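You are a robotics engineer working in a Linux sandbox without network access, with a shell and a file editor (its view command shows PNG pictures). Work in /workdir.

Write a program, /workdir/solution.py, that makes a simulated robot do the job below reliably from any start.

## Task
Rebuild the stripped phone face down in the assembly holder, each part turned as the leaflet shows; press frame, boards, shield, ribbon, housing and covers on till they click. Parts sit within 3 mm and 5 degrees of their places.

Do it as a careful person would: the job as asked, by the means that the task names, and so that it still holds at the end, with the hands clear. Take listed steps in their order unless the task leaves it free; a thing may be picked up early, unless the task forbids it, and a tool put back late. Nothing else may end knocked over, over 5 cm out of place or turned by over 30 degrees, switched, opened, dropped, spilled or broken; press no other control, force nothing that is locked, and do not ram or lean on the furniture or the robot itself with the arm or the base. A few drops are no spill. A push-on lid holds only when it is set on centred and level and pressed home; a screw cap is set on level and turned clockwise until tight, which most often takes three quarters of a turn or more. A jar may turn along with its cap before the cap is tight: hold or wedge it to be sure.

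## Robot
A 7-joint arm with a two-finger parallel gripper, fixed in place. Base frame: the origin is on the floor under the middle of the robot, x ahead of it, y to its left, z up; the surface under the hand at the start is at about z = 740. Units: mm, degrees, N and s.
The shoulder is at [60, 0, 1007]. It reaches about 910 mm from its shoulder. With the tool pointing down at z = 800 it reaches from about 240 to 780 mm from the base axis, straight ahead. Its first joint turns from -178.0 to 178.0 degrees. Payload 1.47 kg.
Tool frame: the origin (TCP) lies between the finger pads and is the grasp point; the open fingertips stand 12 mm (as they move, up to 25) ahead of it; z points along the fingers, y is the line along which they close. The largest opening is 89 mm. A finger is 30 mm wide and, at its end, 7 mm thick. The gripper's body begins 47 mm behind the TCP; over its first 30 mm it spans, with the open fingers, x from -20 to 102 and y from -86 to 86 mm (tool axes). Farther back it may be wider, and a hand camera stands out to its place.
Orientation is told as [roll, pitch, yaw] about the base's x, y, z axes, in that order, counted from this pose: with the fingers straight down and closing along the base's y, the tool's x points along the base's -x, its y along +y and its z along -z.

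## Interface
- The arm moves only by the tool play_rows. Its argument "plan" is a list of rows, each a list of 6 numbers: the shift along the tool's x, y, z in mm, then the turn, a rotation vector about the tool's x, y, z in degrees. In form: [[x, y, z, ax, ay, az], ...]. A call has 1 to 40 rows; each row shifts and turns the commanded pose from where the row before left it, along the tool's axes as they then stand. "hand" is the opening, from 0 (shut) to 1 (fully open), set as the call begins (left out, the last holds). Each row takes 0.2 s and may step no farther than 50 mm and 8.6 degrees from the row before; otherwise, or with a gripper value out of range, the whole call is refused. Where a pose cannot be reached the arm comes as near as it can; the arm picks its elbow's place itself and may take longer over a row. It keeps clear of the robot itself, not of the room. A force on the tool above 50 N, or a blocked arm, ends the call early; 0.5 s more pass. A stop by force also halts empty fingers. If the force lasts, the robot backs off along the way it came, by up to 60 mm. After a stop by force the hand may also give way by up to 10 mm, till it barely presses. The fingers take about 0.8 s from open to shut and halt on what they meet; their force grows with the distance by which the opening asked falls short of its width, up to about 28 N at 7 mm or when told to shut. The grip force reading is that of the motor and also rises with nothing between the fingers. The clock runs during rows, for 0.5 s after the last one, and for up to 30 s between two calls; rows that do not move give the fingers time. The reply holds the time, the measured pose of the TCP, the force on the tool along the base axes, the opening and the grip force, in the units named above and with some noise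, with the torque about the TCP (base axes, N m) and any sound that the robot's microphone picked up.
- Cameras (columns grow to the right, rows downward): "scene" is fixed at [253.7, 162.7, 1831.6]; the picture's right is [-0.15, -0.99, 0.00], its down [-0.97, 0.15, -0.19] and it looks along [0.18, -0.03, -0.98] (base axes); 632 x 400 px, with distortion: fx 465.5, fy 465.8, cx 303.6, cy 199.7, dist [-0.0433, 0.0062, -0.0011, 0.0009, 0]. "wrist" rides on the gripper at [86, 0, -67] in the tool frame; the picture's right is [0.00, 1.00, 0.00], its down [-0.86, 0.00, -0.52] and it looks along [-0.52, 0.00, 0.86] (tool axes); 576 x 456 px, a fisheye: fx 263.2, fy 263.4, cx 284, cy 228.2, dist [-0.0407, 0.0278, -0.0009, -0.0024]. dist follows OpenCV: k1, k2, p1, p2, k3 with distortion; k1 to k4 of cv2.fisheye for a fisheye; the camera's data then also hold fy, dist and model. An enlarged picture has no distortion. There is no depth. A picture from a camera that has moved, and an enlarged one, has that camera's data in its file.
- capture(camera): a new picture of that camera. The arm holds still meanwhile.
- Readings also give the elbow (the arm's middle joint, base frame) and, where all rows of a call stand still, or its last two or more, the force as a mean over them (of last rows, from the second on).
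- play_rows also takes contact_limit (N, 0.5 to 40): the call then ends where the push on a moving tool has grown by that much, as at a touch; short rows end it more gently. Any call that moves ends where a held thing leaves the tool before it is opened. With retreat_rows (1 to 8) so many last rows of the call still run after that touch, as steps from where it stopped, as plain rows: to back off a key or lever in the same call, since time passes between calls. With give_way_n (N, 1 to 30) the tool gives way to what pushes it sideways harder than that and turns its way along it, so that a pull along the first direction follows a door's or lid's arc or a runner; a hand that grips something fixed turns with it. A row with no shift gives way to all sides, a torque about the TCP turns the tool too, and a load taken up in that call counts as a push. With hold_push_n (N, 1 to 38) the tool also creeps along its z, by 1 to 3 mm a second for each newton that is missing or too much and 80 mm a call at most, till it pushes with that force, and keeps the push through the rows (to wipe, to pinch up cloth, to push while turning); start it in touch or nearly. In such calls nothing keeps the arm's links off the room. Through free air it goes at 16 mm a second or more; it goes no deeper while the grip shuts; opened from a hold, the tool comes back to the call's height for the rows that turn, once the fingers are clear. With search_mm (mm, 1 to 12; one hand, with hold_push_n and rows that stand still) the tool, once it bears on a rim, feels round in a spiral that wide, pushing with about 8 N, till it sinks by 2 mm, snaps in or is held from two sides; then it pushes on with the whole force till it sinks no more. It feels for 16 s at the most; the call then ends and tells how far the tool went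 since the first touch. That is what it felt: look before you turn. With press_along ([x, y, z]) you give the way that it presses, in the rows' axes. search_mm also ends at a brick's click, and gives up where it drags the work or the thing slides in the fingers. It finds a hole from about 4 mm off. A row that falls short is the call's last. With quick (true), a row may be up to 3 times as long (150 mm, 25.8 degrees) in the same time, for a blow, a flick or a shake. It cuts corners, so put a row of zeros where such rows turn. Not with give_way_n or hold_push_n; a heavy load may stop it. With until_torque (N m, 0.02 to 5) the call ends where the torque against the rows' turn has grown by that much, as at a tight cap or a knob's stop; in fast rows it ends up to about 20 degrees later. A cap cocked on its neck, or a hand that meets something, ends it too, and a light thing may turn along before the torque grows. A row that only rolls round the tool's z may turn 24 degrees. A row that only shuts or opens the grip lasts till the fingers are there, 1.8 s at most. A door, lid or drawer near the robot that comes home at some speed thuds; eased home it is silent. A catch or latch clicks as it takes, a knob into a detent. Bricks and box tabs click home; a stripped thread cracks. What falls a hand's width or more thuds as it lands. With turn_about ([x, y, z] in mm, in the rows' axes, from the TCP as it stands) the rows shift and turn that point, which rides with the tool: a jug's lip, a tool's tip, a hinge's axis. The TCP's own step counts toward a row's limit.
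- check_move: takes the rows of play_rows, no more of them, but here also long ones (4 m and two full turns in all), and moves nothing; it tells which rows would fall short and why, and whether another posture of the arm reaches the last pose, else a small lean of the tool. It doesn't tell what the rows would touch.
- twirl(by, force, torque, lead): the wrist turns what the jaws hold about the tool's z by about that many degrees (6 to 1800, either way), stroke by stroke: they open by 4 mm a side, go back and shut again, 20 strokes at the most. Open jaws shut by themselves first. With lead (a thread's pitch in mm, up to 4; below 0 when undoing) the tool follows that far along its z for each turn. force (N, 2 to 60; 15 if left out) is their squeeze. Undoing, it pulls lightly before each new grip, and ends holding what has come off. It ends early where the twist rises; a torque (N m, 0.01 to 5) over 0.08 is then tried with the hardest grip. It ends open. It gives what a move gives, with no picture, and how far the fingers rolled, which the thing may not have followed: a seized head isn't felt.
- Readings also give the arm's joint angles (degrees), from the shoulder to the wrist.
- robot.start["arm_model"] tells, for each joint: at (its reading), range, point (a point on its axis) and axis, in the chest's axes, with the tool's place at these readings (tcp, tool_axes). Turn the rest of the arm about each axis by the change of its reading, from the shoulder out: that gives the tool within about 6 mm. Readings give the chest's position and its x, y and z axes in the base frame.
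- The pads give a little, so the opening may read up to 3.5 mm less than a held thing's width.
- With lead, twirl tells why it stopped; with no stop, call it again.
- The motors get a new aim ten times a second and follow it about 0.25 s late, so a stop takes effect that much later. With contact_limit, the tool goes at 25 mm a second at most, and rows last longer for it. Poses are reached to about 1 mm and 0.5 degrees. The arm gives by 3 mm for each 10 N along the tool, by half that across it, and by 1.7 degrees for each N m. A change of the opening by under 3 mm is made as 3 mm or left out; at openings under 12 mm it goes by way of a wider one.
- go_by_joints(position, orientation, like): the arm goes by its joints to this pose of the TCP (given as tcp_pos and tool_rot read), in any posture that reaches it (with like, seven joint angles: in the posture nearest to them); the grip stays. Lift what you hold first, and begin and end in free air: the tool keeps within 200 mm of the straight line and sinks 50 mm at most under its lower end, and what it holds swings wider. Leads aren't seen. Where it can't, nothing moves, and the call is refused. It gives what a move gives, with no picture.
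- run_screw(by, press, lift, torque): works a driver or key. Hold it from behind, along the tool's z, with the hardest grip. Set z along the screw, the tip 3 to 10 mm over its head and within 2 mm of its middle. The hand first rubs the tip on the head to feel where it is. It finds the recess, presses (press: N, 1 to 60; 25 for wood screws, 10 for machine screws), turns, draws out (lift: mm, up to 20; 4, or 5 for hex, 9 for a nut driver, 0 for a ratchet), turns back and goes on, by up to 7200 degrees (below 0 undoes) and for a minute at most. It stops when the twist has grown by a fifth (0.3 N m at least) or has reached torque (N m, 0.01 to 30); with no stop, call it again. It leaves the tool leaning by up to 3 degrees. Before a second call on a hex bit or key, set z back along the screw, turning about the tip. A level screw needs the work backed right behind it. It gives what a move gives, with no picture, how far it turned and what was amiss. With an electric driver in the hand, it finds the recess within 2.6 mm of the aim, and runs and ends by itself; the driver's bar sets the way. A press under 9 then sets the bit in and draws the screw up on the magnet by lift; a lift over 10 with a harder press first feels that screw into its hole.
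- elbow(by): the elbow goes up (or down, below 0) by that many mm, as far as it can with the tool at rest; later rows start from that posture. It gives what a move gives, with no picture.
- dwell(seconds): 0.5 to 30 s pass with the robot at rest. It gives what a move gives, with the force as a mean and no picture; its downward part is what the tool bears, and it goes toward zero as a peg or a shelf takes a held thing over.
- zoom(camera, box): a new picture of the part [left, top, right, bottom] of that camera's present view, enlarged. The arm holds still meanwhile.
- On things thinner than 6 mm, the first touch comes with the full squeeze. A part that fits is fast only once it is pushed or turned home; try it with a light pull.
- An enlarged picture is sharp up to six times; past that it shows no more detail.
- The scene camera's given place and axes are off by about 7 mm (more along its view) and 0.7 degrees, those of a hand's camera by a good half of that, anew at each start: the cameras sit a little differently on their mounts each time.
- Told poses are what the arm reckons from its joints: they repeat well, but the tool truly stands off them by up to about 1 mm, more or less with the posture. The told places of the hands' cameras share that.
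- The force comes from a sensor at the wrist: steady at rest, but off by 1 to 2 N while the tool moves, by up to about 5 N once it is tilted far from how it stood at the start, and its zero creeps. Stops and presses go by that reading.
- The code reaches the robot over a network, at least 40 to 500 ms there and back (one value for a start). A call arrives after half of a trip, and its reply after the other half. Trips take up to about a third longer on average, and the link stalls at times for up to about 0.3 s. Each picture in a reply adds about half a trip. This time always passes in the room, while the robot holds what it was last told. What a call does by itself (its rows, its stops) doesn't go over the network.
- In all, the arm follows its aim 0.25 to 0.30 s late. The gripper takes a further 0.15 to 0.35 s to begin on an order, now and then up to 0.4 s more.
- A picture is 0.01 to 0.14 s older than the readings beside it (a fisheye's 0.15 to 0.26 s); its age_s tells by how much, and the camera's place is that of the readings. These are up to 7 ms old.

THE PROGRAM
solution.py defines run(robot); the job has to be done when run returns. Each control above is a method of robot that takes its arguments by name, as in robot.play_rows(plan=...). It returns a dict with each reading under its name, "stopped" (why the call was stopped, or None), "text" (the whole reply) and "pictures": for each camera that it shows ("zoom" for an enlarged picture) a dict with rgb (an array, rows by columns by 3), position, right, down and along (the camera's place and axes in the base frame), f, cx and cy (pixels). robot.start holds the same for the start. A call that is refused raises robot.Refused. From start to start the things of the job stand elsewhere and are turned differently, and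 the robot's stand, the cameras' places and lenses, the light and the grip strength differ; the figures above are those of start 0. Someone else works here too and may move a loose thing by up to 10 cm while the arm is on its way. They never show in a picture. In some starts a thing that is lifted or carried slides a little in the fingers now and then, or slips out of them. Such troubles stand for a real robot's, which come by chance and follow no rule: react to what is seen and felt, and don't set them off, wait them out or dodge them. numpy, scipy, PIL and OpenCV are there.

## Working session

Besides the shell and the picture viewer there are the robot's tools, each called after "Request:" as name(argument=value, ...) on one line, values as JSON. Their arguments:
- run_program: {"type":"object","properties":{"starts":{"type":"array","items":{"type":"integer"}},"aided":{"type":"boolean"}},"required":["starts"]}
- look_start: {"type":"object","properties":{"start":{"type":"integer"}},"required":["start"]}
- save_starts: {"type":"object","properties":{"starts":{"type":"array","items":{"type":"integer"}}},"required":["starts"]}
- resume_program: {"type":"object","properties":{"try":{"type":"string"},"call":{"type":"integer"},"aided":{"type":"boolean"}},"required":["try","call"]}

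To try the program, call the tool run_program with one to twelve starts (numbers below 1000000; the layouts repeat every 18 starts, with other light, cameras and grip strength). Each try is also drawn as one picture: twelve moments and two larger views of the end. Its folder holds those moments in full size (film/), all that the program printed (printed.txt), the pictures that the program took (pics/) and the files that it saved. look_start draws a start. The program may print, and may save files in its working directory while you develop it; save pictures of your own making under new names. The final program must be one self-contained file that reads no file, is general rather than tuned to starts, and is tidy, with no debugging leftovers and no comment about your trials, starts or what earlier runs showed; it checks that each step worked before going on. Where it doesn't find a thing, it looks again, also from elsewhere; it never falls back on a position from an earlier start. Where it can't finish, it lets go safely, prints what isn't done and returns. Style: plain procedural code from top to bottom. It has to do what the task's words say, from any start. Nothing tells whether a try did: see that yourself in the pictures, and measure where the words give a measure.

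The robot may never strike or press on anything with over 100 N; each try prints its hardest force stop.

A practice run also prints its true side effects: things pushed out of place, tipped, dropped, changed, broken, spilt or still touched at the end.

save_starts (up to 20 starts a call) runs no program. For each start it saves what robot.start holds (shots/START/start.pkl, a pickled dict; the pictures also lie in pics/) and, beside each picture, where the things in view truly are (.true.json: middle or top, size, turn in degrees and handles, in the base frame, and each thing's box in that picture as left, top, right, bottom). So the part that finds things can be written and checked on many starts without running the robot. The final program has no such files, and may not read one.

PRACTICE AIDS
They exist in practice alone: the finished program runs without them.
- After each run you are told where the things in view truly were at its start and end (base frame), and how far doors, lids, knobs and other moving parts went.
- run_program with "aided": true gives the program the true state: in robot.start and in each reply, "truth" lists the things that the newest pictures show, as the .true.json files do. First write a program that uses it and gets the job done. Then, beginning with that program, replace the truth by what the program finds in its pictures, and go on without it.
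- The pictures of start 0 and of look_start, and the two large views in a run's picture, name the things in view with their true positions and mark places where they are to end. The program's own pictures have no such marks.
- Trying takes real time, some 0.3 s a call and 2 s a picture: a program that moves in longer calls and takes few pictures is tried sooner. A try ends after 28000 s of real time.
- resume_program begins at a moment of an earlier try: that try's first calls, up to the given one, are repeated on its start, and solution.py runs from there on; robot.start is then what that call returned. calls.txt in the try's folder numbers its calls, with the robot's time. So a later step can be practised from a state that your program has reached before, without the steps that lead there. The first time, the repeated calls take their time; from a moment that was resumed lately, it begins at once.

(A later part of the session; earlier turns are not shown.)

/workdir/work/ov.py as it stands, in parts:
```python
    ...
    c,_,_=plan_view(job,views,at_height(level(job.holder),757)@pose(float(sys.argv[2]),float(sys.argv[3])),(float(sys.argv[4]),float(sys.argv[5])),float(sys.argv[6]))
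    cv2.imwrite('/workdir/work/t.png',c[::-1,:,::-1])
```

Request:
run_program(starts=[76,77,78,79,80,81,82,83,84,85,86,87])

```text
start 76: the program ran to its end; ended at 1396 s after 580 calls; force stops 0; side effects: none; picture: runs/043_start76/film.png
truly, at the start (base frame, mm): copper backed screen middle [323.0, 609.0, 754.0], turned -29.0 degrees; large camera module middle [353.0, 487.0, 756.0], turned -31.0 degrees; gold camera module middle [390.0, 464.0, 756.0], turned -31.0 degrees; red ear speaker middle [369.0, 428.0, 755.0], turned -31.0 degrees; black loudspeaker middle [287.0, 379.0, 756.0], turned -31.0 degrees; yellow headphone jack middle [347.0, 392.0, 756.0], turned -31.0 degrees; white pouch battery middle [471.0, 199.0, 755.0], turned -47.0 degrees; pocketed middle frame middle [236.0, 657.0, 756.0], turned -29.0 degrees; large teal circuit board middle [562.0, 308.0, 754.0], turned -47.0 degrees; small teal port board middle [526.0, 274.0, 755.0], turned -47.0 degrees; silver shield can middle [325.0, 356.0, 754.0], turned -31.0 degrees; orange ribbon link middle [576.0, 261.0, 753.0], turned -47.0 degrees; black inner housing middle [661.0, 158.0, 752.0], turned -70.0 degrees; steel blue back plate middle [694.0, 64.0, 754.0], turned -70.0 degrees; twin lens cover middle [282.0, 328.0, 755.0], turned -31.0 degrees; yellow port brush middle [-48.0, 610.0, 770.0], turned -45.0 degrees
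truly, at the end (base frame, mm): copper backed screen middle [439.0, 334.0, 759.0], turned -45.0 degrees; pocketed middle frame middle [439.0, 334.0, 763.0], turned -45.0 degrees; black inner housing middle [439.0, 334.0, 767.0], turned -45.0 degrees; steel blue back plate middle [439.0, 334.0, 770.0], turned -45.0 degrees; twin lens cover middle [459.0, 385.0, 771.0], turned -44.0 degrees; phone rebuild leaflet middle [635.0, 494.0, 873.0], turned -39.0 degrees; small parts rest middle [328.0, 403.0, 746.0], turned -31.0 degrees; circuit rest middle [516.0, 240.0, 746.0], turned -47.0 degrees; wide parts rest middle [280.0, 633.0, 746.0], turned -29.0 degrees; wide parts rest middle [678.0, 111.0, 746.0], turned -70.0 degrees
The phone is rebuilt.

start 77: the program ran to its end; ended at 1484 s after 578 calls; force stops 0; side effects: none; picture: runs/043_start77/film.png
truly, at the start (base frame, mm): copper backed screen middle [275.0, 466.0, 754.0], turned -48.0 degrees; large camera module middle [402.0, 461.0, 756.0], turned -46.0 degrees; gold camera module middle [433.0, 430.0, 756.0], turned -46.0 degrees; blue selfie camera middle [477.0, 434.0, 743.0], turned 2.0 degrees; red ear speaker middle [403.0, 400.0, 755.0], turned -46.0 degrees; round vibration motor middle [342.0, 403.0, 755.0], turned -46.0 degrees; black loudspeaker middle [312.0, 373.0, 756.0], turned -46.0 degrees; yellow headphone jack middle [373.0, 371.0, 756.0], turned -46.0 degrees; white pouch battery middle [570.0, 178.0, 755.0], turned -36.0 degrees; pocketed middle frame middle [208.0, 540.0, 756.0], turned -48.0 degrees; large teal circuit board middle [639.0, 302.0, 754.0], turned -36.0 degrees; small teal port board middle [609.0, 262.0, 755.0], turned -36.0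 degrees; silver shield can middle [342.0, 342.0, 754.0], turned -46.0 degrees; orange ribbon link middle [661.0, 259.0, 753.0], turned -36.0 degrees; black inner housing middle [720.0, 166.0, 752.0], turned -36.0 degrees; steel blue back plate middle [801.0, 108.0, 754.0], turned -36.0 degrees
truly, at the end (base frame, mm): copper backed screen middle [510.0, 334.0, 759.0], turned -45.0 degrees; pocketed middle frame middle [510.0, 334.0, 763.0], turned -45.0 degrees; black inner housing middle [510.0, 334.0, 767.0], turned -45.0 degrees; steel blue back plate middle [510.0, 334.0, 770.0], turned -45.0 degrees; twin lens cover middle [530.0, 384.0, 771.0], turned -45.0 degrees; phone rebuild leaflet middle [624.0, 567.0, 873.0], turned -48.0 degrees; circuit rest middle [606.0, 229.0, 747.0], turned -36.0 degrees; small parts rest middle [357.0, 387.0, 747.0], turned -46.0 degrees; wide parts rest middle [241.0, 503.0, 746.0], turned -48.0 degrees; wide parts rest middle [761.0, 137.0, 746.0], turned -36.0 degrees
The phone is rebuilt.

start 78: the program ran to its end; ended at 1348 s after 593 calls; force stops 0; side effects: none; picture: runs/043_start78/film.png
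truly, at the start (base frame, mm): copper backed screen middle [268.0, 609.0, 754.0], turned -46.0 degrees; large camera module middle [334.0, 512.0, 756.0], turned -56.0 degrees; gold camera module middle [358.0, 476.0, 756.0], turned -56.0 degrees; blue selfie camera middle [175.0, 469.0, 743.0], turned 46.0 degrees; red ear speaker middle [323.0, 452.0, 755.0], turned -56.0 degrees; round vibration motor middle [264.0, 466.0, 755.0], turned -56.0 degrees; black loudspeaker middle [229.0, 443.0, 756.0], turned -56.0 degrees; yellow headphone jack middle [288.0, 429.0, 756.0], turned -56.0 degrees; white pouch battery middle [501.0, 243.0, 755.0], turned -27.0 degrees; pocketed middle frame middle [198.0, 681.0, 756.0], turned -46.0 degrees; large teal circuit board middle [548.0, 377.0, 754.0], turned -27.0 degrees; small teal port board middle [526.0, 332.0, 755.0], turned -27.0 degrees; silver shield can middle [253.0, 406.0, 754.0], turned -56.0 degrees; orange ribbon link middle [578.0, 337.0, 753.0], turned -27.0 degrees; black inner housing middle [645.0, 228.0, 752.0], turned -49.0 degrees; steel blue back plate middle [711.0, 153.0, 754.0], turned -49.0 degrees
truly, at the end (base frame, mm): copper backed screen middle [439.0, 404.0, 759.0], turned -45.0 degrees; pocketed middle frame middle [439.0, 404.0, 763.0], turned -45.0 degrees; black inner housing middle [439.0, 404.0, 767.0], turned -45.0 degrees; steel blue back plate middle [439.0, 404.0, 770.0], turned -44.0 degrees; twin lens cover middle [459.0, 456.0, 771.0], turned -44.0 degrees; phone rebuild leaflet middle [585.0, 613.0, 873.0], turned -40.0 degrees; circuit rest middle [528.0, 297.0, 746.0], turned -27.0 degrees; small parts rest middle [276.0, 448.0, 746.0], turned -56.0 degrees; wide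 parts rest middle [233.0, 645.0, 746.0], turned -46.0 degrees; wide parts rest middle [678.0, 190.0, 746.0], turned -49.0 degrees
The phone is rebuilt.

start 79: the program ran to its end; ended at 2409 s after 879 calls; force stops 0; side effects: none; picture: runs/043_start79/film.png
truly, at the start (base frame, mm): copper backed screen middle [470.0, 291.0, 754.0], turned -100.0 degrees; large camera module middle [544.0, 186.0, 756.0], turned -83.0 degrees; gold camera module middle [550.0, 143.0, 756.0], turned -83.0 degrees; red ear speaker middle [508.0, 138.0, 755.0], turned -83.0 degrees; black loudspeaker middle [419.0, 172.0, 756.0], turned -83.0 degrees; yellow headphone jack middle [466.0, 133.0, 756.0], turned -83.0 degrees; white pouch battery middle [361.0, -65.0, 755.0], turned -114.0 degrees; pocketed middle frame middle [488.0, 389.0, 756.0], turned -100.0 degrees; large teal circuit board middle [497.0, -106.0, 754.0], turned -114.0 degrees; small teal port board middle [452.0, -86.0, 755.0], turned -114.0 degrees; silver shield can middle [424.0, 128.0, 754.0], turned -83.0 degrees; orange ribbon link middle [459.0, -137.0, 753.0], turned -114.0 degrees; black inner housing middle [450.0, -250.0, 752.0], turned -74.0 degrees; steel blue back plate middle [477.0, -347.0, 754.0], turned -74.0 degrees; twin lens cover middle [376.0, 144.0, 755.0], turned -83.0 degrees; yellow port brush middle [347.0, 565.0, 770.0], turned -90.0 degrees
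truly, at the end (base frame, mm): copper backed screen middle [497.0, 25.0, 759.0], turned -90.0 degrees; black loudspeaker middle [470.0, 101.0, 743.0], turned 34.0 degrees; pocketed middle frame middle [497.0, 25.0, 763.0], turned -90.0 degrees; black inner housing middle [497.0, 25.0, 767.0], turned -90.0 degrees; steel blue back plate middle [497.0, 25.0, 770.0], turned -90.0 degrees; twin lens cover middle [547.0, 47.0, 771.0], turned -90.0 degrees; small parts rest middle [464.0, 155.0, 746.0], turned -83.0 degrees; phone rebuild leaflet middle [789.0, 54.0, 873.0], turned -101.0 degrees; circuit rest middle [417.0, -90.0, 746.0], turned -114.0 degrees; wide parts rest middle [479.0, 340.0, 746.0], turned -100.0 degrees; wide parts rest middle [464.0, -299.0, 746.0], turned -74.0 degrees
The phone is rebuilt.

start 80: the program ran to its end; ended at 1181 s after 463 calls; force stops 0; side effects: none; picture: runs/043_start80/film.png
truly, at the start (base frame, mm): copper backed screen middle [553.0, 304.0, 754.0], turned -90.0 degrees; large camera module middle [430.0, 205.0, 756.0], turned -63.0 degrees; gold camera module middle [450.0, 165.0, 756.0], turned -63.0 degrees; blue selfie camera middle [521.0, 288.0, 757.0], turned 64.0 degrees; red ear speaker middle [412.0, 147.0, 755.0], turned -63.0 degrees; round vibration motor middle [355.0, 167.0, 755.0], turned -63.0 degrees; black loudspeaker middle [318.0, 149.0, 756.0], turned -63.0 degrees; yellow headphone jack middle [375.0, 128.0, 756.0], turned -63.0 degrees; white pouch battery middle [348.0, -114.0, 755.0], turned -85.0 degrees; pocketed middle frame middle [554.0, 404.0, 756.0], turned -90.0 degrees; large teal circuit board middle [487.0, -84.0, 754.0], turned -85.0 degrees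; small teal port board middle [437.0, -88.0, 755.0], turned -85.0 degrees; silver shield can middle [337.0, 109.0, 754.0], turned -63.0 degrees; orange ribbon link middle [469.0, -129.0, 753.0], turned -85.0 degrees; black inner housing middle [484.0, -261.0, 752.0], turned -105.0 degrees; steel blue back plate middle [458.0, -357.0, 754.0], turned -105.0 degrees
truly, at the end (base frame, mm): copper backed screen middle [447.0, 25.0, 759.0], turned -90.0 degrees; large camera module middle [506.0, 47.0, 764.0], turned -92.0 degrees; gold camera module middle [489.0, 47.0, 764.0], turned -93.0 degrees; blue selfie camera middle [495.0, 122.0, 743.0], turned 90.0 degrees; red ear speaker middle [511.0, 7.0, 765.0], turned -90.0 degrees; black loudspeaker middle [318.0, 149.0, 756.0], turned -63.0 degrees; yellow headphone jack middle [375.0, 128.0, 756.0], turned -63.0 degrees; white pouch battery middle [348.0, -114.0, 755.0], turned -85.0 degrees; pocketed middle frame middle [447.0, 25.0, 763.0], turned -90.0 degrees; large teal circuit board middle [488.0, 16.0, 765.0], turned -91.0 degrees; small teal port board middle [390.0, 10.0, 765.0], turned -89.0 degrees; silver shield can middle [337.0, 109.0, 754.0], turned -63.0 degrees; orange ribbon link middle [469.0, -129.0, 753.0], turned -85.0 degrees; black inner housing middle [484.0, -261.0, 752.0], turned -105.0 degrees; steel blue back plate middle [458.0, -357.0, 754.0], turned -105.0 degrees; twin lens cover middle [286.0, 108.0, 755.0], turned -63.0 degrees
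Stopped, as the ear speaker couldn't be seated. Not fitted: ear speaker, selfie camera, vibration motor, loudspeaker, headphone jack, battery, shield, ribbon, housing, back plate, lens cover.

start 81: the program ran to its end; ended at 1417 s after 624 calls; force stops 0; side effects: none; picture: runs/043_start81/film.png
truly, at the start (base frame, mm): copper backed screen middle [115.0, 602.0, 754.0], turned -67.0 degrees; large camera module middle [229.0, 572.0, 756.0], turned -44.0 degrees; gold camera module middle [260.0, 541.0, 756.0], turned -44.0 degrees; red ear speaker middle [231.0, 511.0, 755.0], turned -44.0 degrees; round vibration motor middle [171.0, 511.0, 755.0], turned -44.0 degrees; black loudspeaker middle [141.0, 481.0, 756.0], turned -44.0 degrees; yellow headphone jack middle [202.0, 481.0, 756.0], turned -44.0 degrees; white pouch battery middle [369.0, 258.0, 755.0], turned -48.0 degrees; pocketed middle frame middle [76.0, 694.0, 756.0], turned -67.0 degrees; large teal circuit board middle [462.0, 366.0, 754.0], turned -48.0 degrees; small teal port board middle [424.0, 332.0, 755.0], turned -48.0 degrees; silver shield can middle [173.0, 450.0, 754.0], turned -44.0 degrees; orange ribbon link middle [475.0, 318.0, 753.0], turned -48.0 degrees; black inner housing middle [570.0, 284.0, 752.0], turned -41.0 degrees; steel blue back plate middle [646.0, 218.0, 754.0], turned -41.0 degrees; twin lens cover middle [125.0, 433.0, 755.0], turned -44.0 degrees
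truly, at the end (base frame, mm): copper backed screen middle [333.0, 440.0, 759.0], turned -45.0 degrees; pocketed middle frame middle [333.0, 440.0, 763.0], turned -45.0 degrees; black inner housing middle [333.0, 440.0, 767.0], turned -45.0 degrees; steel blue back plate middle [333.0, 440.0, 770.0], turned -45.0 degrees; twin lens cover middle [353.0, 491.0, 771.0], turned -45.0 degrees; small parts rest middle [186.0, 496.0, 746.0], turned -44.0 degrees; phone rebuild leaflet middle [519.0, 680.0, 873.0], turned -51.0 degrees; circuit rest middle [414.0, 299.0, 746.0], turned -48.0 degrees; wide parts rest middle [95.0, 648.0, 746.0], turned -67.0 degrees; wide parts rest middle [608.0, 251.0, 746.0], turned -41.0 degrees
The phone is rebuilt.

start 82: the program ran to its end; ended at 2255 s after 813 calls; force stops 0; side effects: none; picture: runs/043_start82/film.png
truly, at the start (base frame, mm): copper backed screen middle [171.0, 606.0, 754.0], turned -35.0 degrees; large camera module middle [288.0, 526.0, 756.0], turned -46.0 degrees; gold camera module middle [318.0, 495.0, 756.0], turned -46.0 degrees; red ear speaker middle [288.0, 465.0, 755.0], turned -46.0 degrees; black loudspeaker middle [197.0, 439.0, 756.0], turned -46.0 degrees; yellow headphone jack middle [258.0, 436.0, 756.0], turned -46.0 degrees; white pouch battery middle [357.0, 211.0, 755.0], turned -67.0 degrees; pocketed middle frame middle [90.0, 664.0, 756.0], turned -35.0 degrees; large teal circuit board middle [480.0, 283.0, 754.0], turned -67.0 degrees; small teal port board middle [434.0, 263.0, 755.0], turned -67.0 degrees; silver shield can middle [228.0, 407.0, 754.0], turned -46.0 degrees; orange ribbon link middle [477.0, 234.0, 753.0], turned -67.0 degrees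; black inner housing middle [584.0, 209.0, 752.0], turned -41.0 degrees; steel blue back plate middle [658.0, 143.0, 754.0], turned -41.0 degrees; twin lens cover middle [179.0, 391.0, 755.0], turned -46.0 degrees; small parts rest middle [243.0, 452.0, 746.0], turned -46.0 degrees
truly, at the end (base frame, mm): copper backed screen middle [369.0, 404.0, 759.0], turned -45.0 degrees; pocketed middle frame middle [369.0, 404.0, 763.0], turned -45.0 degrees; black inner housing middle [369.0, 404.0, 767.0], turned -45.0 degrees; steel blue back plate middle [369.0, 404.0, 770.0], turned -45.0 degrees; twin lens cover middle [388.0, 455.0, 771.0], turned -45.0 degrees; small parts rest middle [243.0, 452.0, 746.0], turned -46.0 degrees; phone rebuild leaflet middle [593.0, 595.0, 873.0], turned -63.0 degrees; circuit rest middle [413.0, 235.0, 746.0], turned -67.0 degrees; wide parts rest middle [131.0, 635.0, 746.0], turned -35.0 degrees; wide parts rest middle [621.0, 176.0, 746.0], turned -41.0 degrees
The phone is rebuilt.

start 83: the program ran to its end; ended at 1292 s after 543 calls; force stops 0; side effects: none; picture: runs/043_start83/film.png
truly, at the start (base frame, mm): copper backed screen middle [569.0, 329.0, 754.0], turned -92.0 degrees; large camera module middle [576.0, 213.0, 756.0], turned -95.0 degrees; gold camera module middle [573.0, 169.0, 756.0], turned -95.0 degrees; red ear speaker middle [531.0, 173.0, 755.0], turned -95.0 degrees; black loudspeaker middle [451.0, 223.0, 756.0], turned -95.0 degrees; yellow headphone jack middle [489.0, 176.0, 756.0], turned -95.0 degrees; white pouch battery middle [426.0, -46.0, 755.0], turned -94.0 degrees; pocketed middle frame middle [573.0, 429.0, 756.0], turned -92.0 degrees; large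 teal circuit board middle [568.0, -39.0, 754.0], turned -94.0 degrees; small teal port board middle [518.0, -35.0, 755.0], turned -94.0 degrees; silver shield can middle [447.0, 180.0, 754.0], turned -95.0 degrees; orange ribbon link middle [543.0, -81.0, 753.0], turned -94.0 degrees; black inner housing middle [370.0, -172.0, 752.0], turned -86.0 degrees; steel blue back plate middle [377.0, -272.0, 754.0], turned -86.0 degrees; twin lens cover middle [403.0, 205.0, 755.0], turned -95.0 degrees; circuit rest middle [487.0, -51.0, 746.0], turned -94.0 degrees
truly, at the end (base frame, mm): copper backed screen middle [497.0, 75.0, 759.0], turned -90.0 degrees; pocketed middle frame middle [497.0, 75.0, 763.0], turned -90.0 degrees; black inner housing middle [497.0, 75.0, 767.0], turned -90.0 degrees; steel blue back plate middle [497.0, 75.0, 770.0], turned -90.0 degrees; twin lens cover middle [547.0, 97.0, 771.0], turned -90.0 degrees; small parts rest middle [491.0, 198.0, 747.0], turned -95.0 degrees; phone rebuild leaflet middle [751.0, 30.0, 873.0], turned -91.0 degrees; circuit rest middle [487.0, -51.0, 746.0], turned -94.0 degrees; wide parts rest middle [571.0, 379.0, 746.0], turned -92.0 degrees; wide parts rest middle [373.0, -222.0, 746.0], turned -86.0 degrees
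The phone is rebuilt.

start 84: the program ran to its end; ended at 1418 s after 605 calls; force stops 0; side effects: none; picture: runs/043_start84/film.png
truly, at the start (base frame, mm): copper backed screen middle [385.0, 610.0, 754.0], turned -10.0 degrees; large camera module middle [491.0, 537.0, 756.0], turned -43.0 degrees; gold camera module middle [523.0, 508.0, 756.0], turned -43.0 degrees; red ear speaker middle [495.0, 477.0, 755.0], turned -43.0 degrees; round vibration motor middle [434.0, 476.0, 755.0], turned -43.0 degrees; black loudspeaker middle [406.0, 445.0, 756.0], turned -43.0 degrees; yellow headphone jack middle [466.0, 446.0, 756.0], turned -43.0 degrees; white pouch battery middle [563.0, 206.0, 755.0], turned -51.0 degrees; pocketed middle frame middle [287.0, 626.0, 756.0], turned -10.0 degrees; large teal circuit board middle [661.0, 309.0, 754.0], turned -51.0 degrees; small teal port board middle [622.0, 278.0, 755.0], turned -51.0 degrees; silver shield can middle [438.0, 415.0, 754.0], turned -43.0 degrees; orange ribbon link middle [672.0, 261.0, 753.0], turned -51.0 degrees; black inner housing middle [689.0, 118.0, 752.0], turned -65.0 degrees; steel blue back plate middle [730.0, 27.0, 754.0], turned -65.0 degrees; twin lens cover middle [391.0, 396.0, 755.0], turned -43.0 degrees
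truly, at the end (base frame, mm): copper backed screen middle [545.0, 369.0, 759.0], turned -45.0 degrees; pocketed middle frame middle [545.0, 369.0, 763.0], turned -45.0 degrees; black inner housing middle [545.0, 369.0, 767.0], turned -45.0 degrees; steel blue back plate middle [545.0, 369.0, 770.0], turned -46.0 degrees; twin lens cover middle [566.0, 420.0, 771.0], turned -46.0 degrees; phone rebuild leaflet middle [764.0, 500.0, 873.0], turned -51.0 degrees; small parts rest middle [450.0, 461.0, 746.0], turned -43.0 degrees; circuit rest middle [610.0, 245.0, 746.0], turned -51.0 degrees; wide parts rest middle [336.0, 618.0, 746.0], turned -10.0 degrees; wide parts rest middle [709.0, 73.0, 746.0], turned -65.0 degrees
The phone is rebuilt.

start 85: the program ran to its end; ended at 1346 s after 590 calls; force stops 0; side effects: none; picture: runs/043_start85/film.png
truly, at the start (base frame, mm): copper backed screen middle [173.0, 560.0, 754.0], turned -49.0 degrees; large camera module middle [293.0, 531.0, 756.0], turned -43.0 degrees; gold camera module middle [325.0, 501.0, 756.0], turned -43.0 degrees; blue selfie camera middle [395.0, 457.0, 743.0], turned 152.0 degrees; red ear speaker middle [297.0, 470.0, 755.0], turned -43.0 degrees; round vibration motor middle [236.0, 469.0, 755.0], turned -43.0 degrees; black loudspeaker middle [207.0, 439.0, 756.0], turned -43.0 degrees; yellow headphone jack middle [268.0, 439.0, 756.0], turned -43.0 degrees; white pouch battery middle [422.0, 176.0, 755.0], turned -45.0 degrees; pocketed middle frame middle [107.0, 636.0, 756.0], turned -49.0 degrees; large teal circuit board middle [509.0, 288.0, 754.0], turned -45.0 degrees; small teal port board middle [474.0, 253.0, 755.0], turned -45.0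 degrees; silver shield can middle [240.0, 409.0, 754.0], turned -43.0 degrees; orange ribbon link middle [524.0, 242.0, 753.0], turned -45.0 degrees; black inner housing middle [543.0, 120.0, 752.0], turned -47.0 degrees; steel blue back plate middle [611.0, 47.0, 754.0], turned -47.0 degrees
truly, at the end (base frame, mm): copper backed screen middle [404.0, 369.0, 759.0], turned -45.0 degrees; pocketed middle frame middle [404.0, 369.0, 763.0], turned -45.0 degrees; black inner housing middle [404.0, 369.0, 767.0], turned -45.0 degrees; steel blue back plate middle [404.0, 369.0, 770.0], turned -45.0 degrees; twin lens cover middle [424.0, 420.0, 771.0], turned -45.0 degrees; phone rebuild leaflet middle [585.0, 581.0, 873.0], turned -35.0 degrees; small parts rest middle [252.0, 454.0, 746.0], turned -43.0 degrees; circuit rest middle [465.0, 219.0, 746.0], turned -45.0 degrees; wide parts rest middle [140.0, 598.0, 746.0], turned -49.0 degrees; wide parts rest middle [577.0, 83.0, 746.0], turned -47.0 degrees
The phone is rebuilt.

start 86: the program ran to its end; ended at 1354 s after 530 calls; force stops 0; side effects: none; picture: runs/043_start86/film.png
truly, at the start (base frame, mm): copper backed screen middle [397.0, 212.0, 754.0], turned -113.0 degrees; large camera module middle [528.0, 86.0, 756.0], turned -94.0 degrees; gold camera module middle [525.0, 42.0, 756.0], turned -94.0 degrees; red ear speaker middle [483.0, 45.0, 755.0], turned -94.0 degrees; round vibration motor middle [445.0, 92.0, 755.0], turned -94.0 degrees; black loudspeaker middle [403.0, 95.0, 756.0], turned -94.0 degrees; yellow headphone jack middle [442.0, 48.0, 756.0], turned -94.0 degrees; white pouch battery middle [363.0, -213.0, 755.0], turned -88.0 degrees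; pocketed middle frame middle [435.0, 305.0, 756.0], turned -113.0 degrees; large teal circuit board middle [503.0, -191.0, 754.0], turned -88.0 degrees; small teal port board middle [453.0, -193.0, 755.0], turned -88.0 degrees; silver shield can middle [400.0, 51.0, 754.0], turned -94.0 degrees; orange ribbon link middle [483.0, -236.0, 753.0], turned -88.0 degrees; black inner housing middle [345.0, -316.0, 752.0], turned -95.0 degrees; steel blue back plate middle [337.0, -416.0, 754.0], turned -95.0 degrees; twin lens cover middle [355.0, 76.0, 755.0], turned -94.0 degrees
truly, at the end (base frame, mm): copper backed screen middle [447.0, -74.0, 759.0], turned -90.0 degrees; pocketed middle frame middle [447.0, -74.0, 763.0], turned -90.0 degrees; black inner housing middle [447.0, -74.0, 767.0], turned -90.0 degrees; steel blue back plate middle [447.0, -74.0, 770.0], turned -91.0 degrees; twin lens cover middle [497.0, -53.0, 771.0], turned -91.0 degrees; small parts rest middle [443.0, 70.0, 747.0], turned -94.0 degrees; circuit rest middle [424.0, -212.0, 746.0], turned -88.0 degrees; phone rebuild leaflet middle [745.0, -78.0, 873.0], turned -80.0 degrees; wide parts rest middle [416.0, 259.0, 746.0], turned -113.0 degrees; wide parts rest middle [341.0, -366.0, 746.0], turned -95.0 degrees
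The phone is rebuilt.

start 87: the program ran to its end; ended at 1309 s after 555 calls; force stops 0; side effects: none; picture: runs/043_start87/film.png
truly, at the start (base frame, mm): copper backed screen middle [260.0, 438.0, 754.0], turned -47.0 degrees; large camera module middle [484.0, 530.0, 756.0], turned -48.0 degrees; gold camera module middle [513.0, 497.0, 756.0], turned -48.0 degrees; red ear speaker middle [482.0, 469.0, 755.0], turned -48.0 degrees; round vibration motor middle [422.0, 474.0, 755.0], turned -48.0 degrees; black loudspeaker middle [390.0, 445.0, 756.0], turned -48.0 degrees; yellow headphone jack middle [451.0, 441.0, 756.0], turned -48.0 degrees; white pouch battery middle [567.0, 215.0, 755.0], turned -50.0 degrees; pocketed middle frame middle [192.0, 511.0, 756.0], turned -47.0 degrees; large teal circuit board middle [663.0, 320.0, 754.0], turned -50.0 degrees; small teal port board middle [625.0, 288.0, 755.0], turned -50.0 degrees; silver shield can middle [420.0, 413.0, 754.0], turned -48.0 degrees; orange ribbon link middle [674.0, 272.0, 753.0], turned -50.0 degrees; black inner housing middle [634.0, 112.0, 752.0], turned -50.0 degrees; steel blue back plate middle [698.0, 35.0, 754.0], turned -50.0 degrees; twin lens cover middle [371.0, 398.0, 755.0], turned -48.0 degrees
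truly, at the end (base frame, mm): copper backed screen middle [510.0, 334.0, 759.0], turned -45.0 degrees; pocketed middle frame middle [510.0, 334.0, 763.0], turned -45.0 degrees; black inner housing middle [510.0, 334.0, 767.0], turned -45.0 degrees; steel blue back plate middle [510.0, 334.0, 770.0], turned -45.0 degrees; twin lens cover middle [530.0, 385.0, 771.0], turned -44.0 degrees; small parts rest middle [436.0, 457.0, 746.0], turned -48.0 degrees; phone rebuild leaflet middle [694.0, 542.0, 873.0], turned -49.0 degrees; circuit rest middle [613.0, 255.0, 746.0], turned -50.0 degrees; wide parts rest middle [226.0, 475.0, 746.0], turned -47.0 degrees; wide parts rest middle [666.0, 73.0, 746.0], turned -50.0 degrees
The phone is rebuilt.
```

View /workdir/runs/043_start79/film.png

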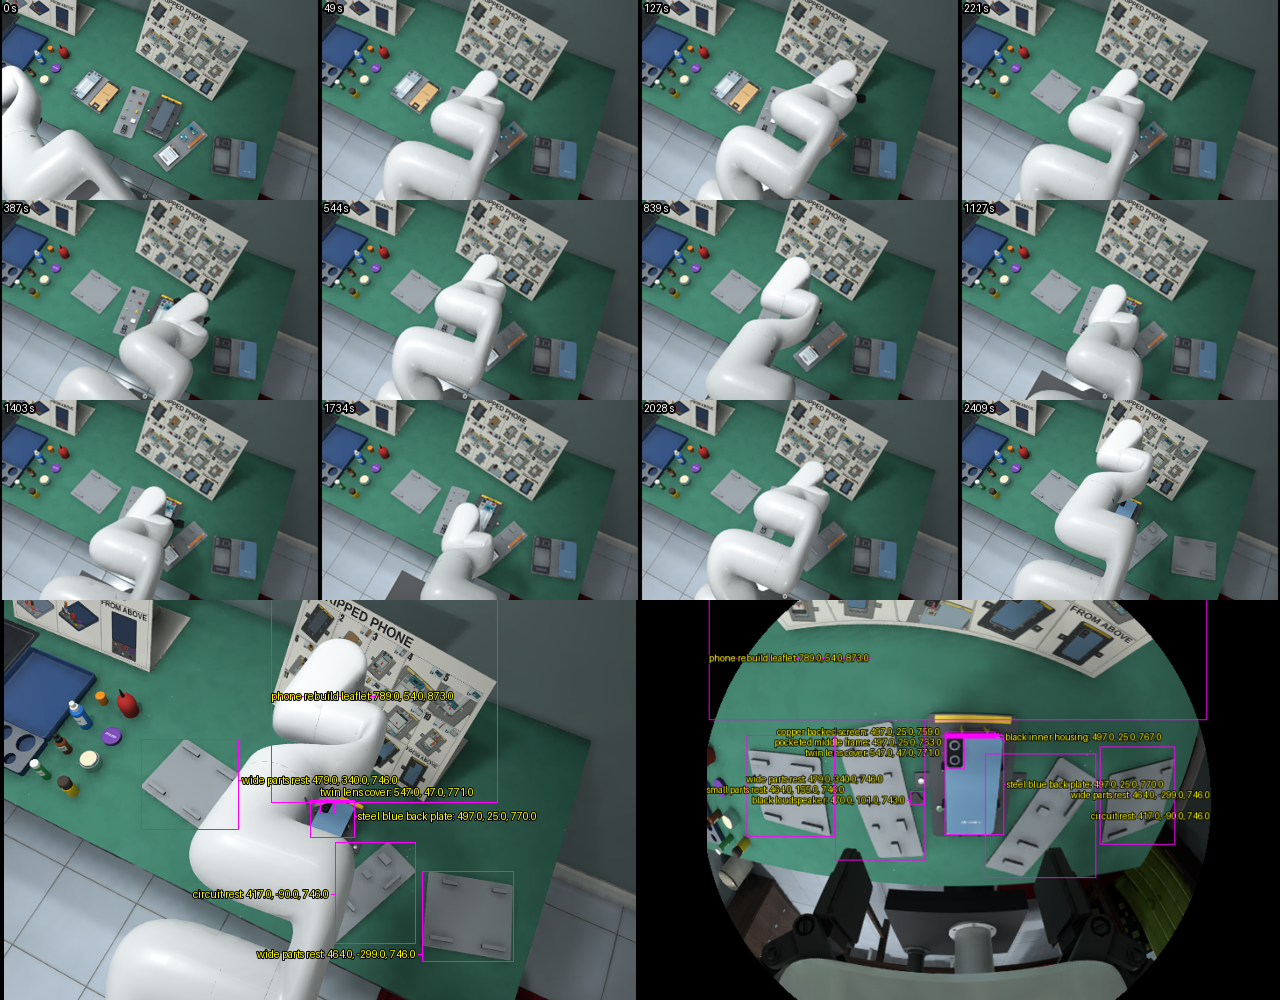

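```bash
cd /workdir; ls runs/043_start79 runs/043_start79/pics | head -20; ls runs/043_start79/pics | wc -l; sed -n 1,6p runs/043_start79/calls.txt | cut -c1-200; grep -n -i "thud\|left\|slip" runs/043_start{79,80,82}/calls.txt | cut -c1-200 | head
```

```text
runs/043_start79:
calls.txt
film
film.png
pics
printed.txt
solution.py

runs/043_start79/pics:
000_scene.json
000_scene.png
000_wrist.json
000_wrist.png
004_zoom.json
004_zoom.png
005_zoom.json
005_zoom.png
006_zoom.json
006_zoom.png
007_zoom.json
584
1 3.1 s go_by_joints
2 6.1 s play_rows
3 6.3 s zoom
4 6.7 s zoom
5 7.2 s zoom
6 7.5 s zoom
```

```bash
cd /workdir; cat > work/cs.py <<'E'
"""contact sheet of a try's pictures: cs.py RUN first last [step] [size]"""
import sys,glob,cv2,numpy as np
run,a,b=sys.argv[1],int(sys.argv[2]),int(sys.argv[3]);st=int(sys.argv[4]) if len(sys.argv)>4 else 1;S=int(sys.argv[5]) if len(sys.argv)>5 else 160
fs=[f for f in sorted(glob.glob(f'/workdir/runs/{run}/pics/*_zoom.png')) if a<=int(f.split('/')[-1][:3])<=b][::st]
T=[]
for f in fs:
    im=cv2.imread(f);k=min(S/im.shape[1],S*.8/im.shape[0]);im=cv2.resize(im,None,fx=k,fy=k,interpolation=cv2.INTER_AREA)
    t=np.zeros((int(S*.8)+1,S+1,3),np.uint8);t[:im.shape[0],:im.shape[1]]=im
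    cv2.putText(t,f.split('/')[-1][:3],(2,12),0,.45,(0,255,255),1);T.append(t)
n=1300//S
while len(T)%n:T.append(np.zeros_like(T[0]))
cv2.imwrite('/workdir/work/t.png',np.vstack([np.hstack(T[i:i+n]) for i in range(0,len(T),n)]));print(len(fs))
E
ls runs/043_start79/pics | tail -2; python3 work/cs.py 043_start79 300 560 1 130
```

```text
940_zoom.json
940_zoom.png
101
```

View /workdir/work/t.png

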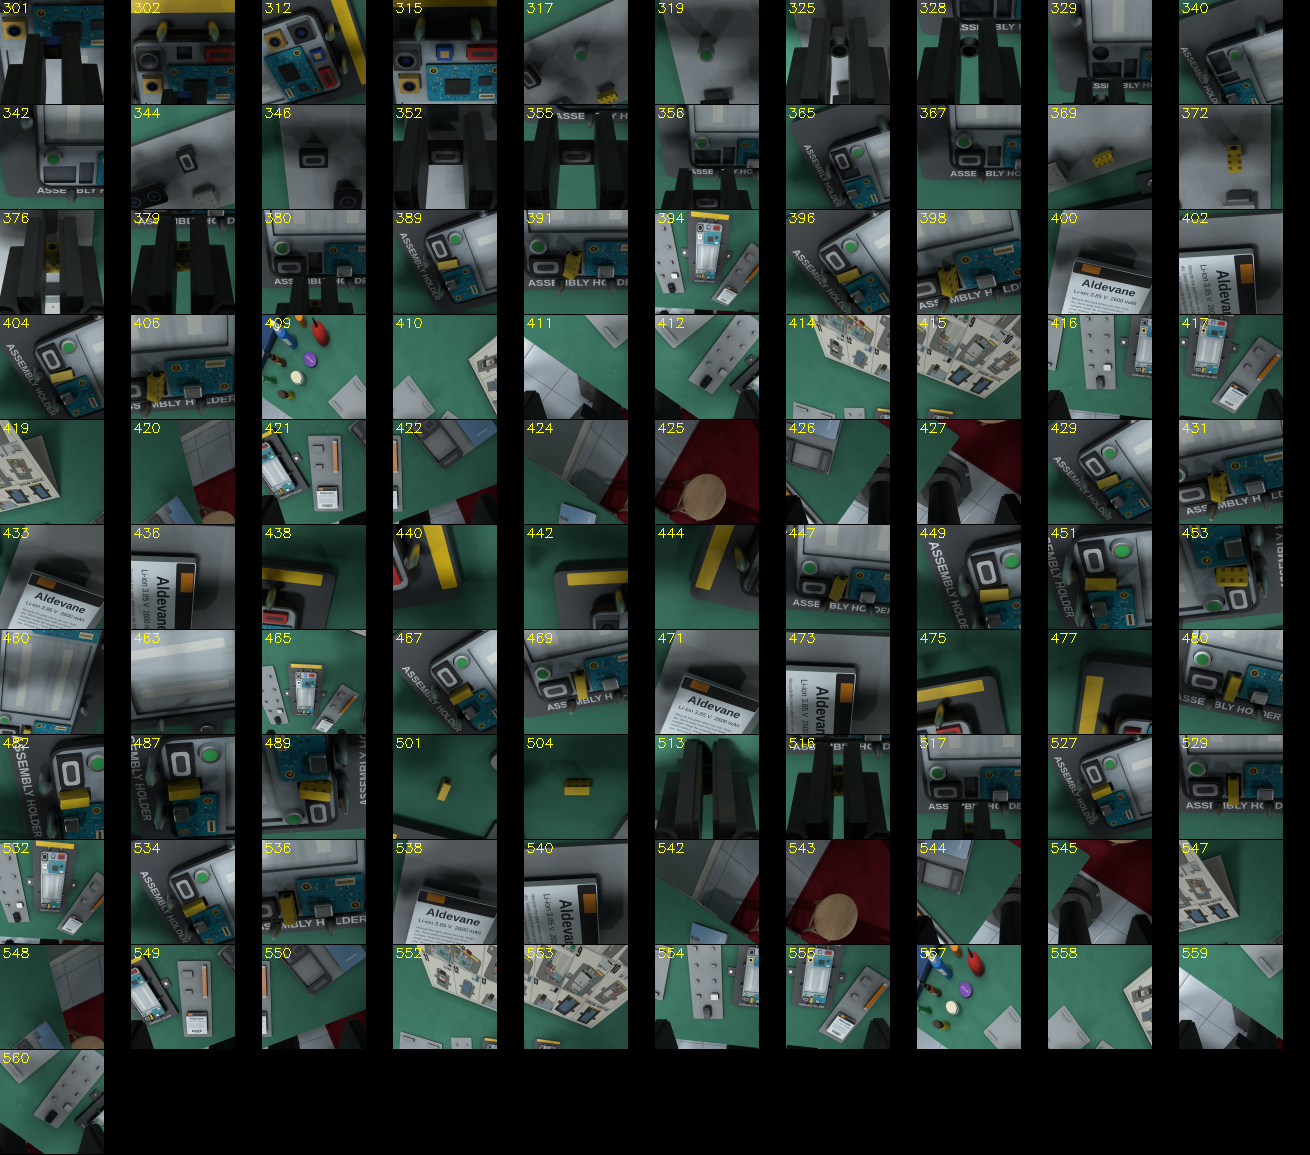

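```bash
cd /workdir; python3 work/cs.py 043_start79 561 800 1 130
```

```text
71
```

View /workdir/work/t.png

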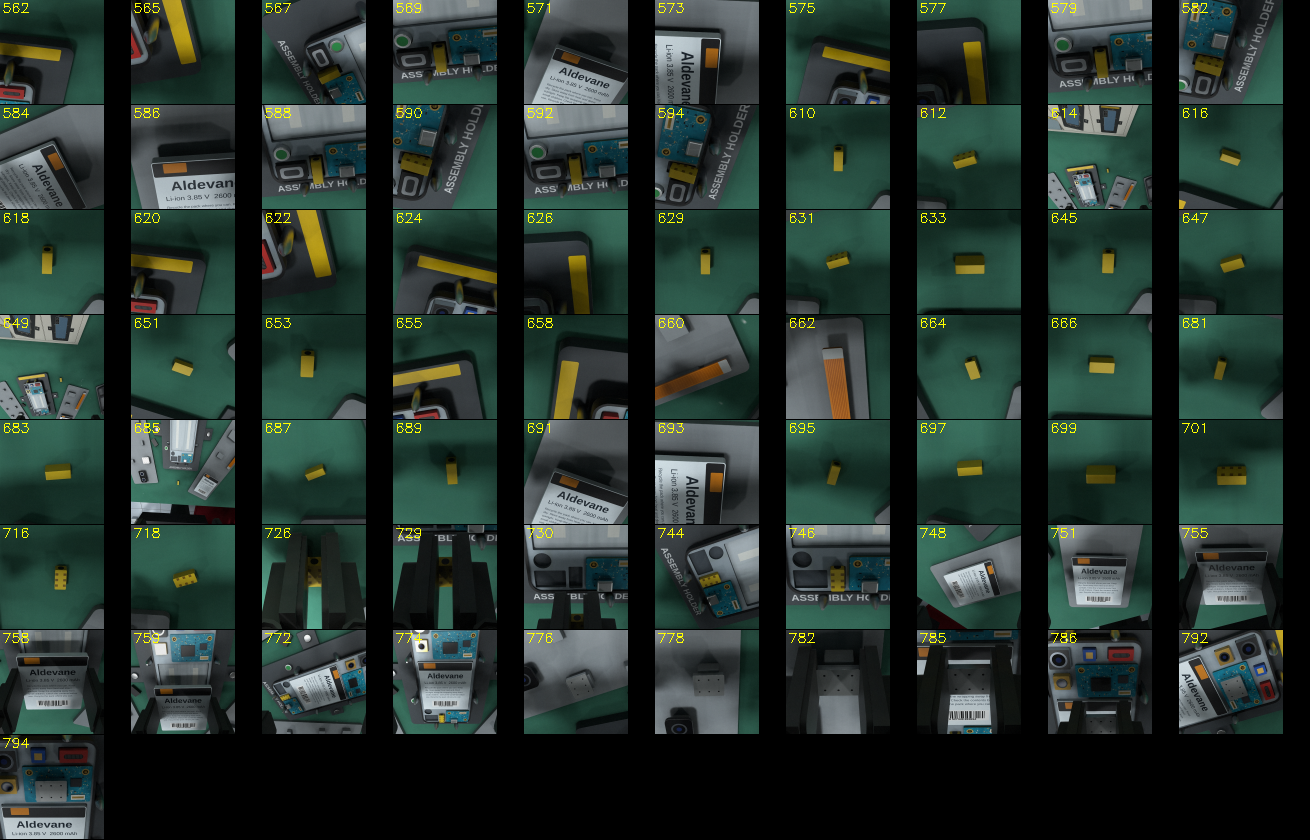

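```bash
cd /workdir; cat > work/pp.py <<'E'
"""chosen pictures of a try: pp.py RUN size n n n"""
import sys,cv2,numpy as np
run,S=sys.argv[1],int(sys.argv[2]);T=[]
for n in sys.argv[3:]:
    im=cv2.imread(f'/workdir/runs/{run}/pics/{int(n):03d}_zoom.png');k=min(S/im.shape[1],S*.8/im.shape[0]);im=cv2.resize(im,None,fx=k,fy=k,interpolation=cv2.INTER_AREA)
    im=(255*(im/255.)**.75).astype(np.uint8)
    t=np.zeros((int(S*.8)+1,S+1,3),np.uint8);t[:im.shape[0],:im.shape[1]]=im
    cv2.putText(t,n,(2,12),0,.45,(0,255,255),1);T.append(t)
n=1300//S
while len(T)%n:T.append(np.zeros_like(T[0]))
cv2.imwrite('/workdir/work/t.png',np.vstack([np.hstack(T[i:i+n]) for i in range(0,len(T),n)]))
E
python3 work/pp.py 043_start79 320 379 380 389 391 516 517 527 529 592 594 614 649 685 729 730 746; sed -n 555,580p runs/043_start79/calls.txt | tr '\n' ';'
```

```text
555 1484.0 s play_rows;556 1484.2 s zoom;557 1490.1 s play_rows;558 1490.3 s zoom;559 1498.6 s play_rows;560 1498.8 s zoom;561 1503.0 s play_rows;562 1503.2 s zoom;563 1508.7 s play_rows;564 1509.0 s zoom;565 1514.9 s play_rows;566 1515.1 s zoom;567 1521.0 s play_rows;568 1521.3 s zoom;569 1529.5 s play_rows;570 1529.7 s zoom;571 1535.6 s play_rows;572 1535.8 s zoom;573 1559.2 s play_rows;574 1559.5 s zoom;575 1564.2 s play_rows;576 1564.4 s zoom;577 1572.0 s play_rows;578 1572.3 s zoom;579 1576.2 s play_rows;580 1579.8 s play_rows;
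```

View /workdir/work/t.png

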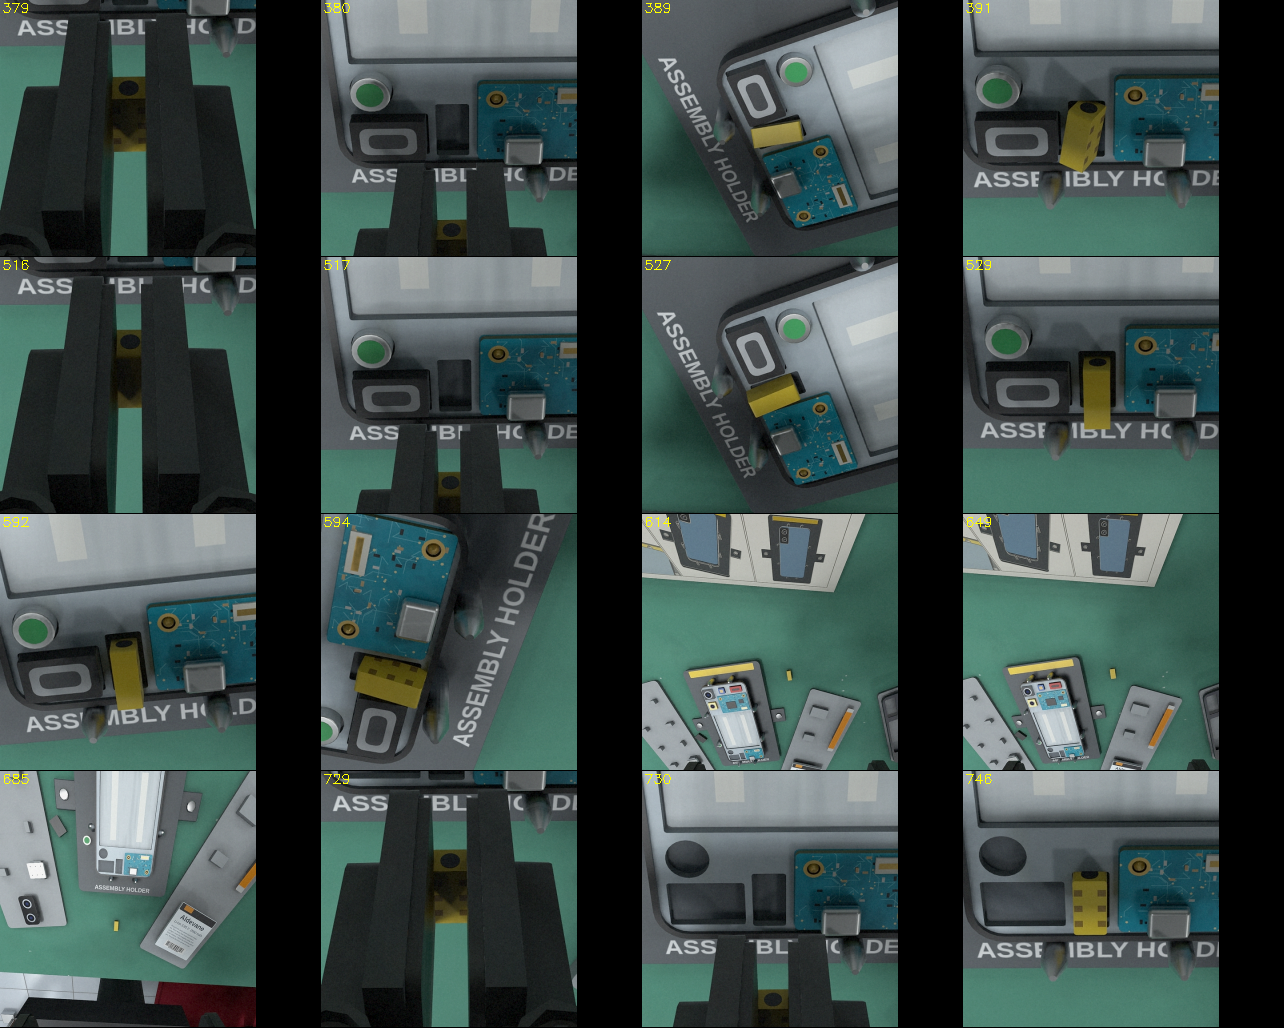

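```bash
cd /workdir; python3 work/cs.py 043_start80 270 520 1 160; cp work/t.png work/t80.png;  python3 work/cs.py 043_start82 40 700 1 100
```

```text
107
223
```

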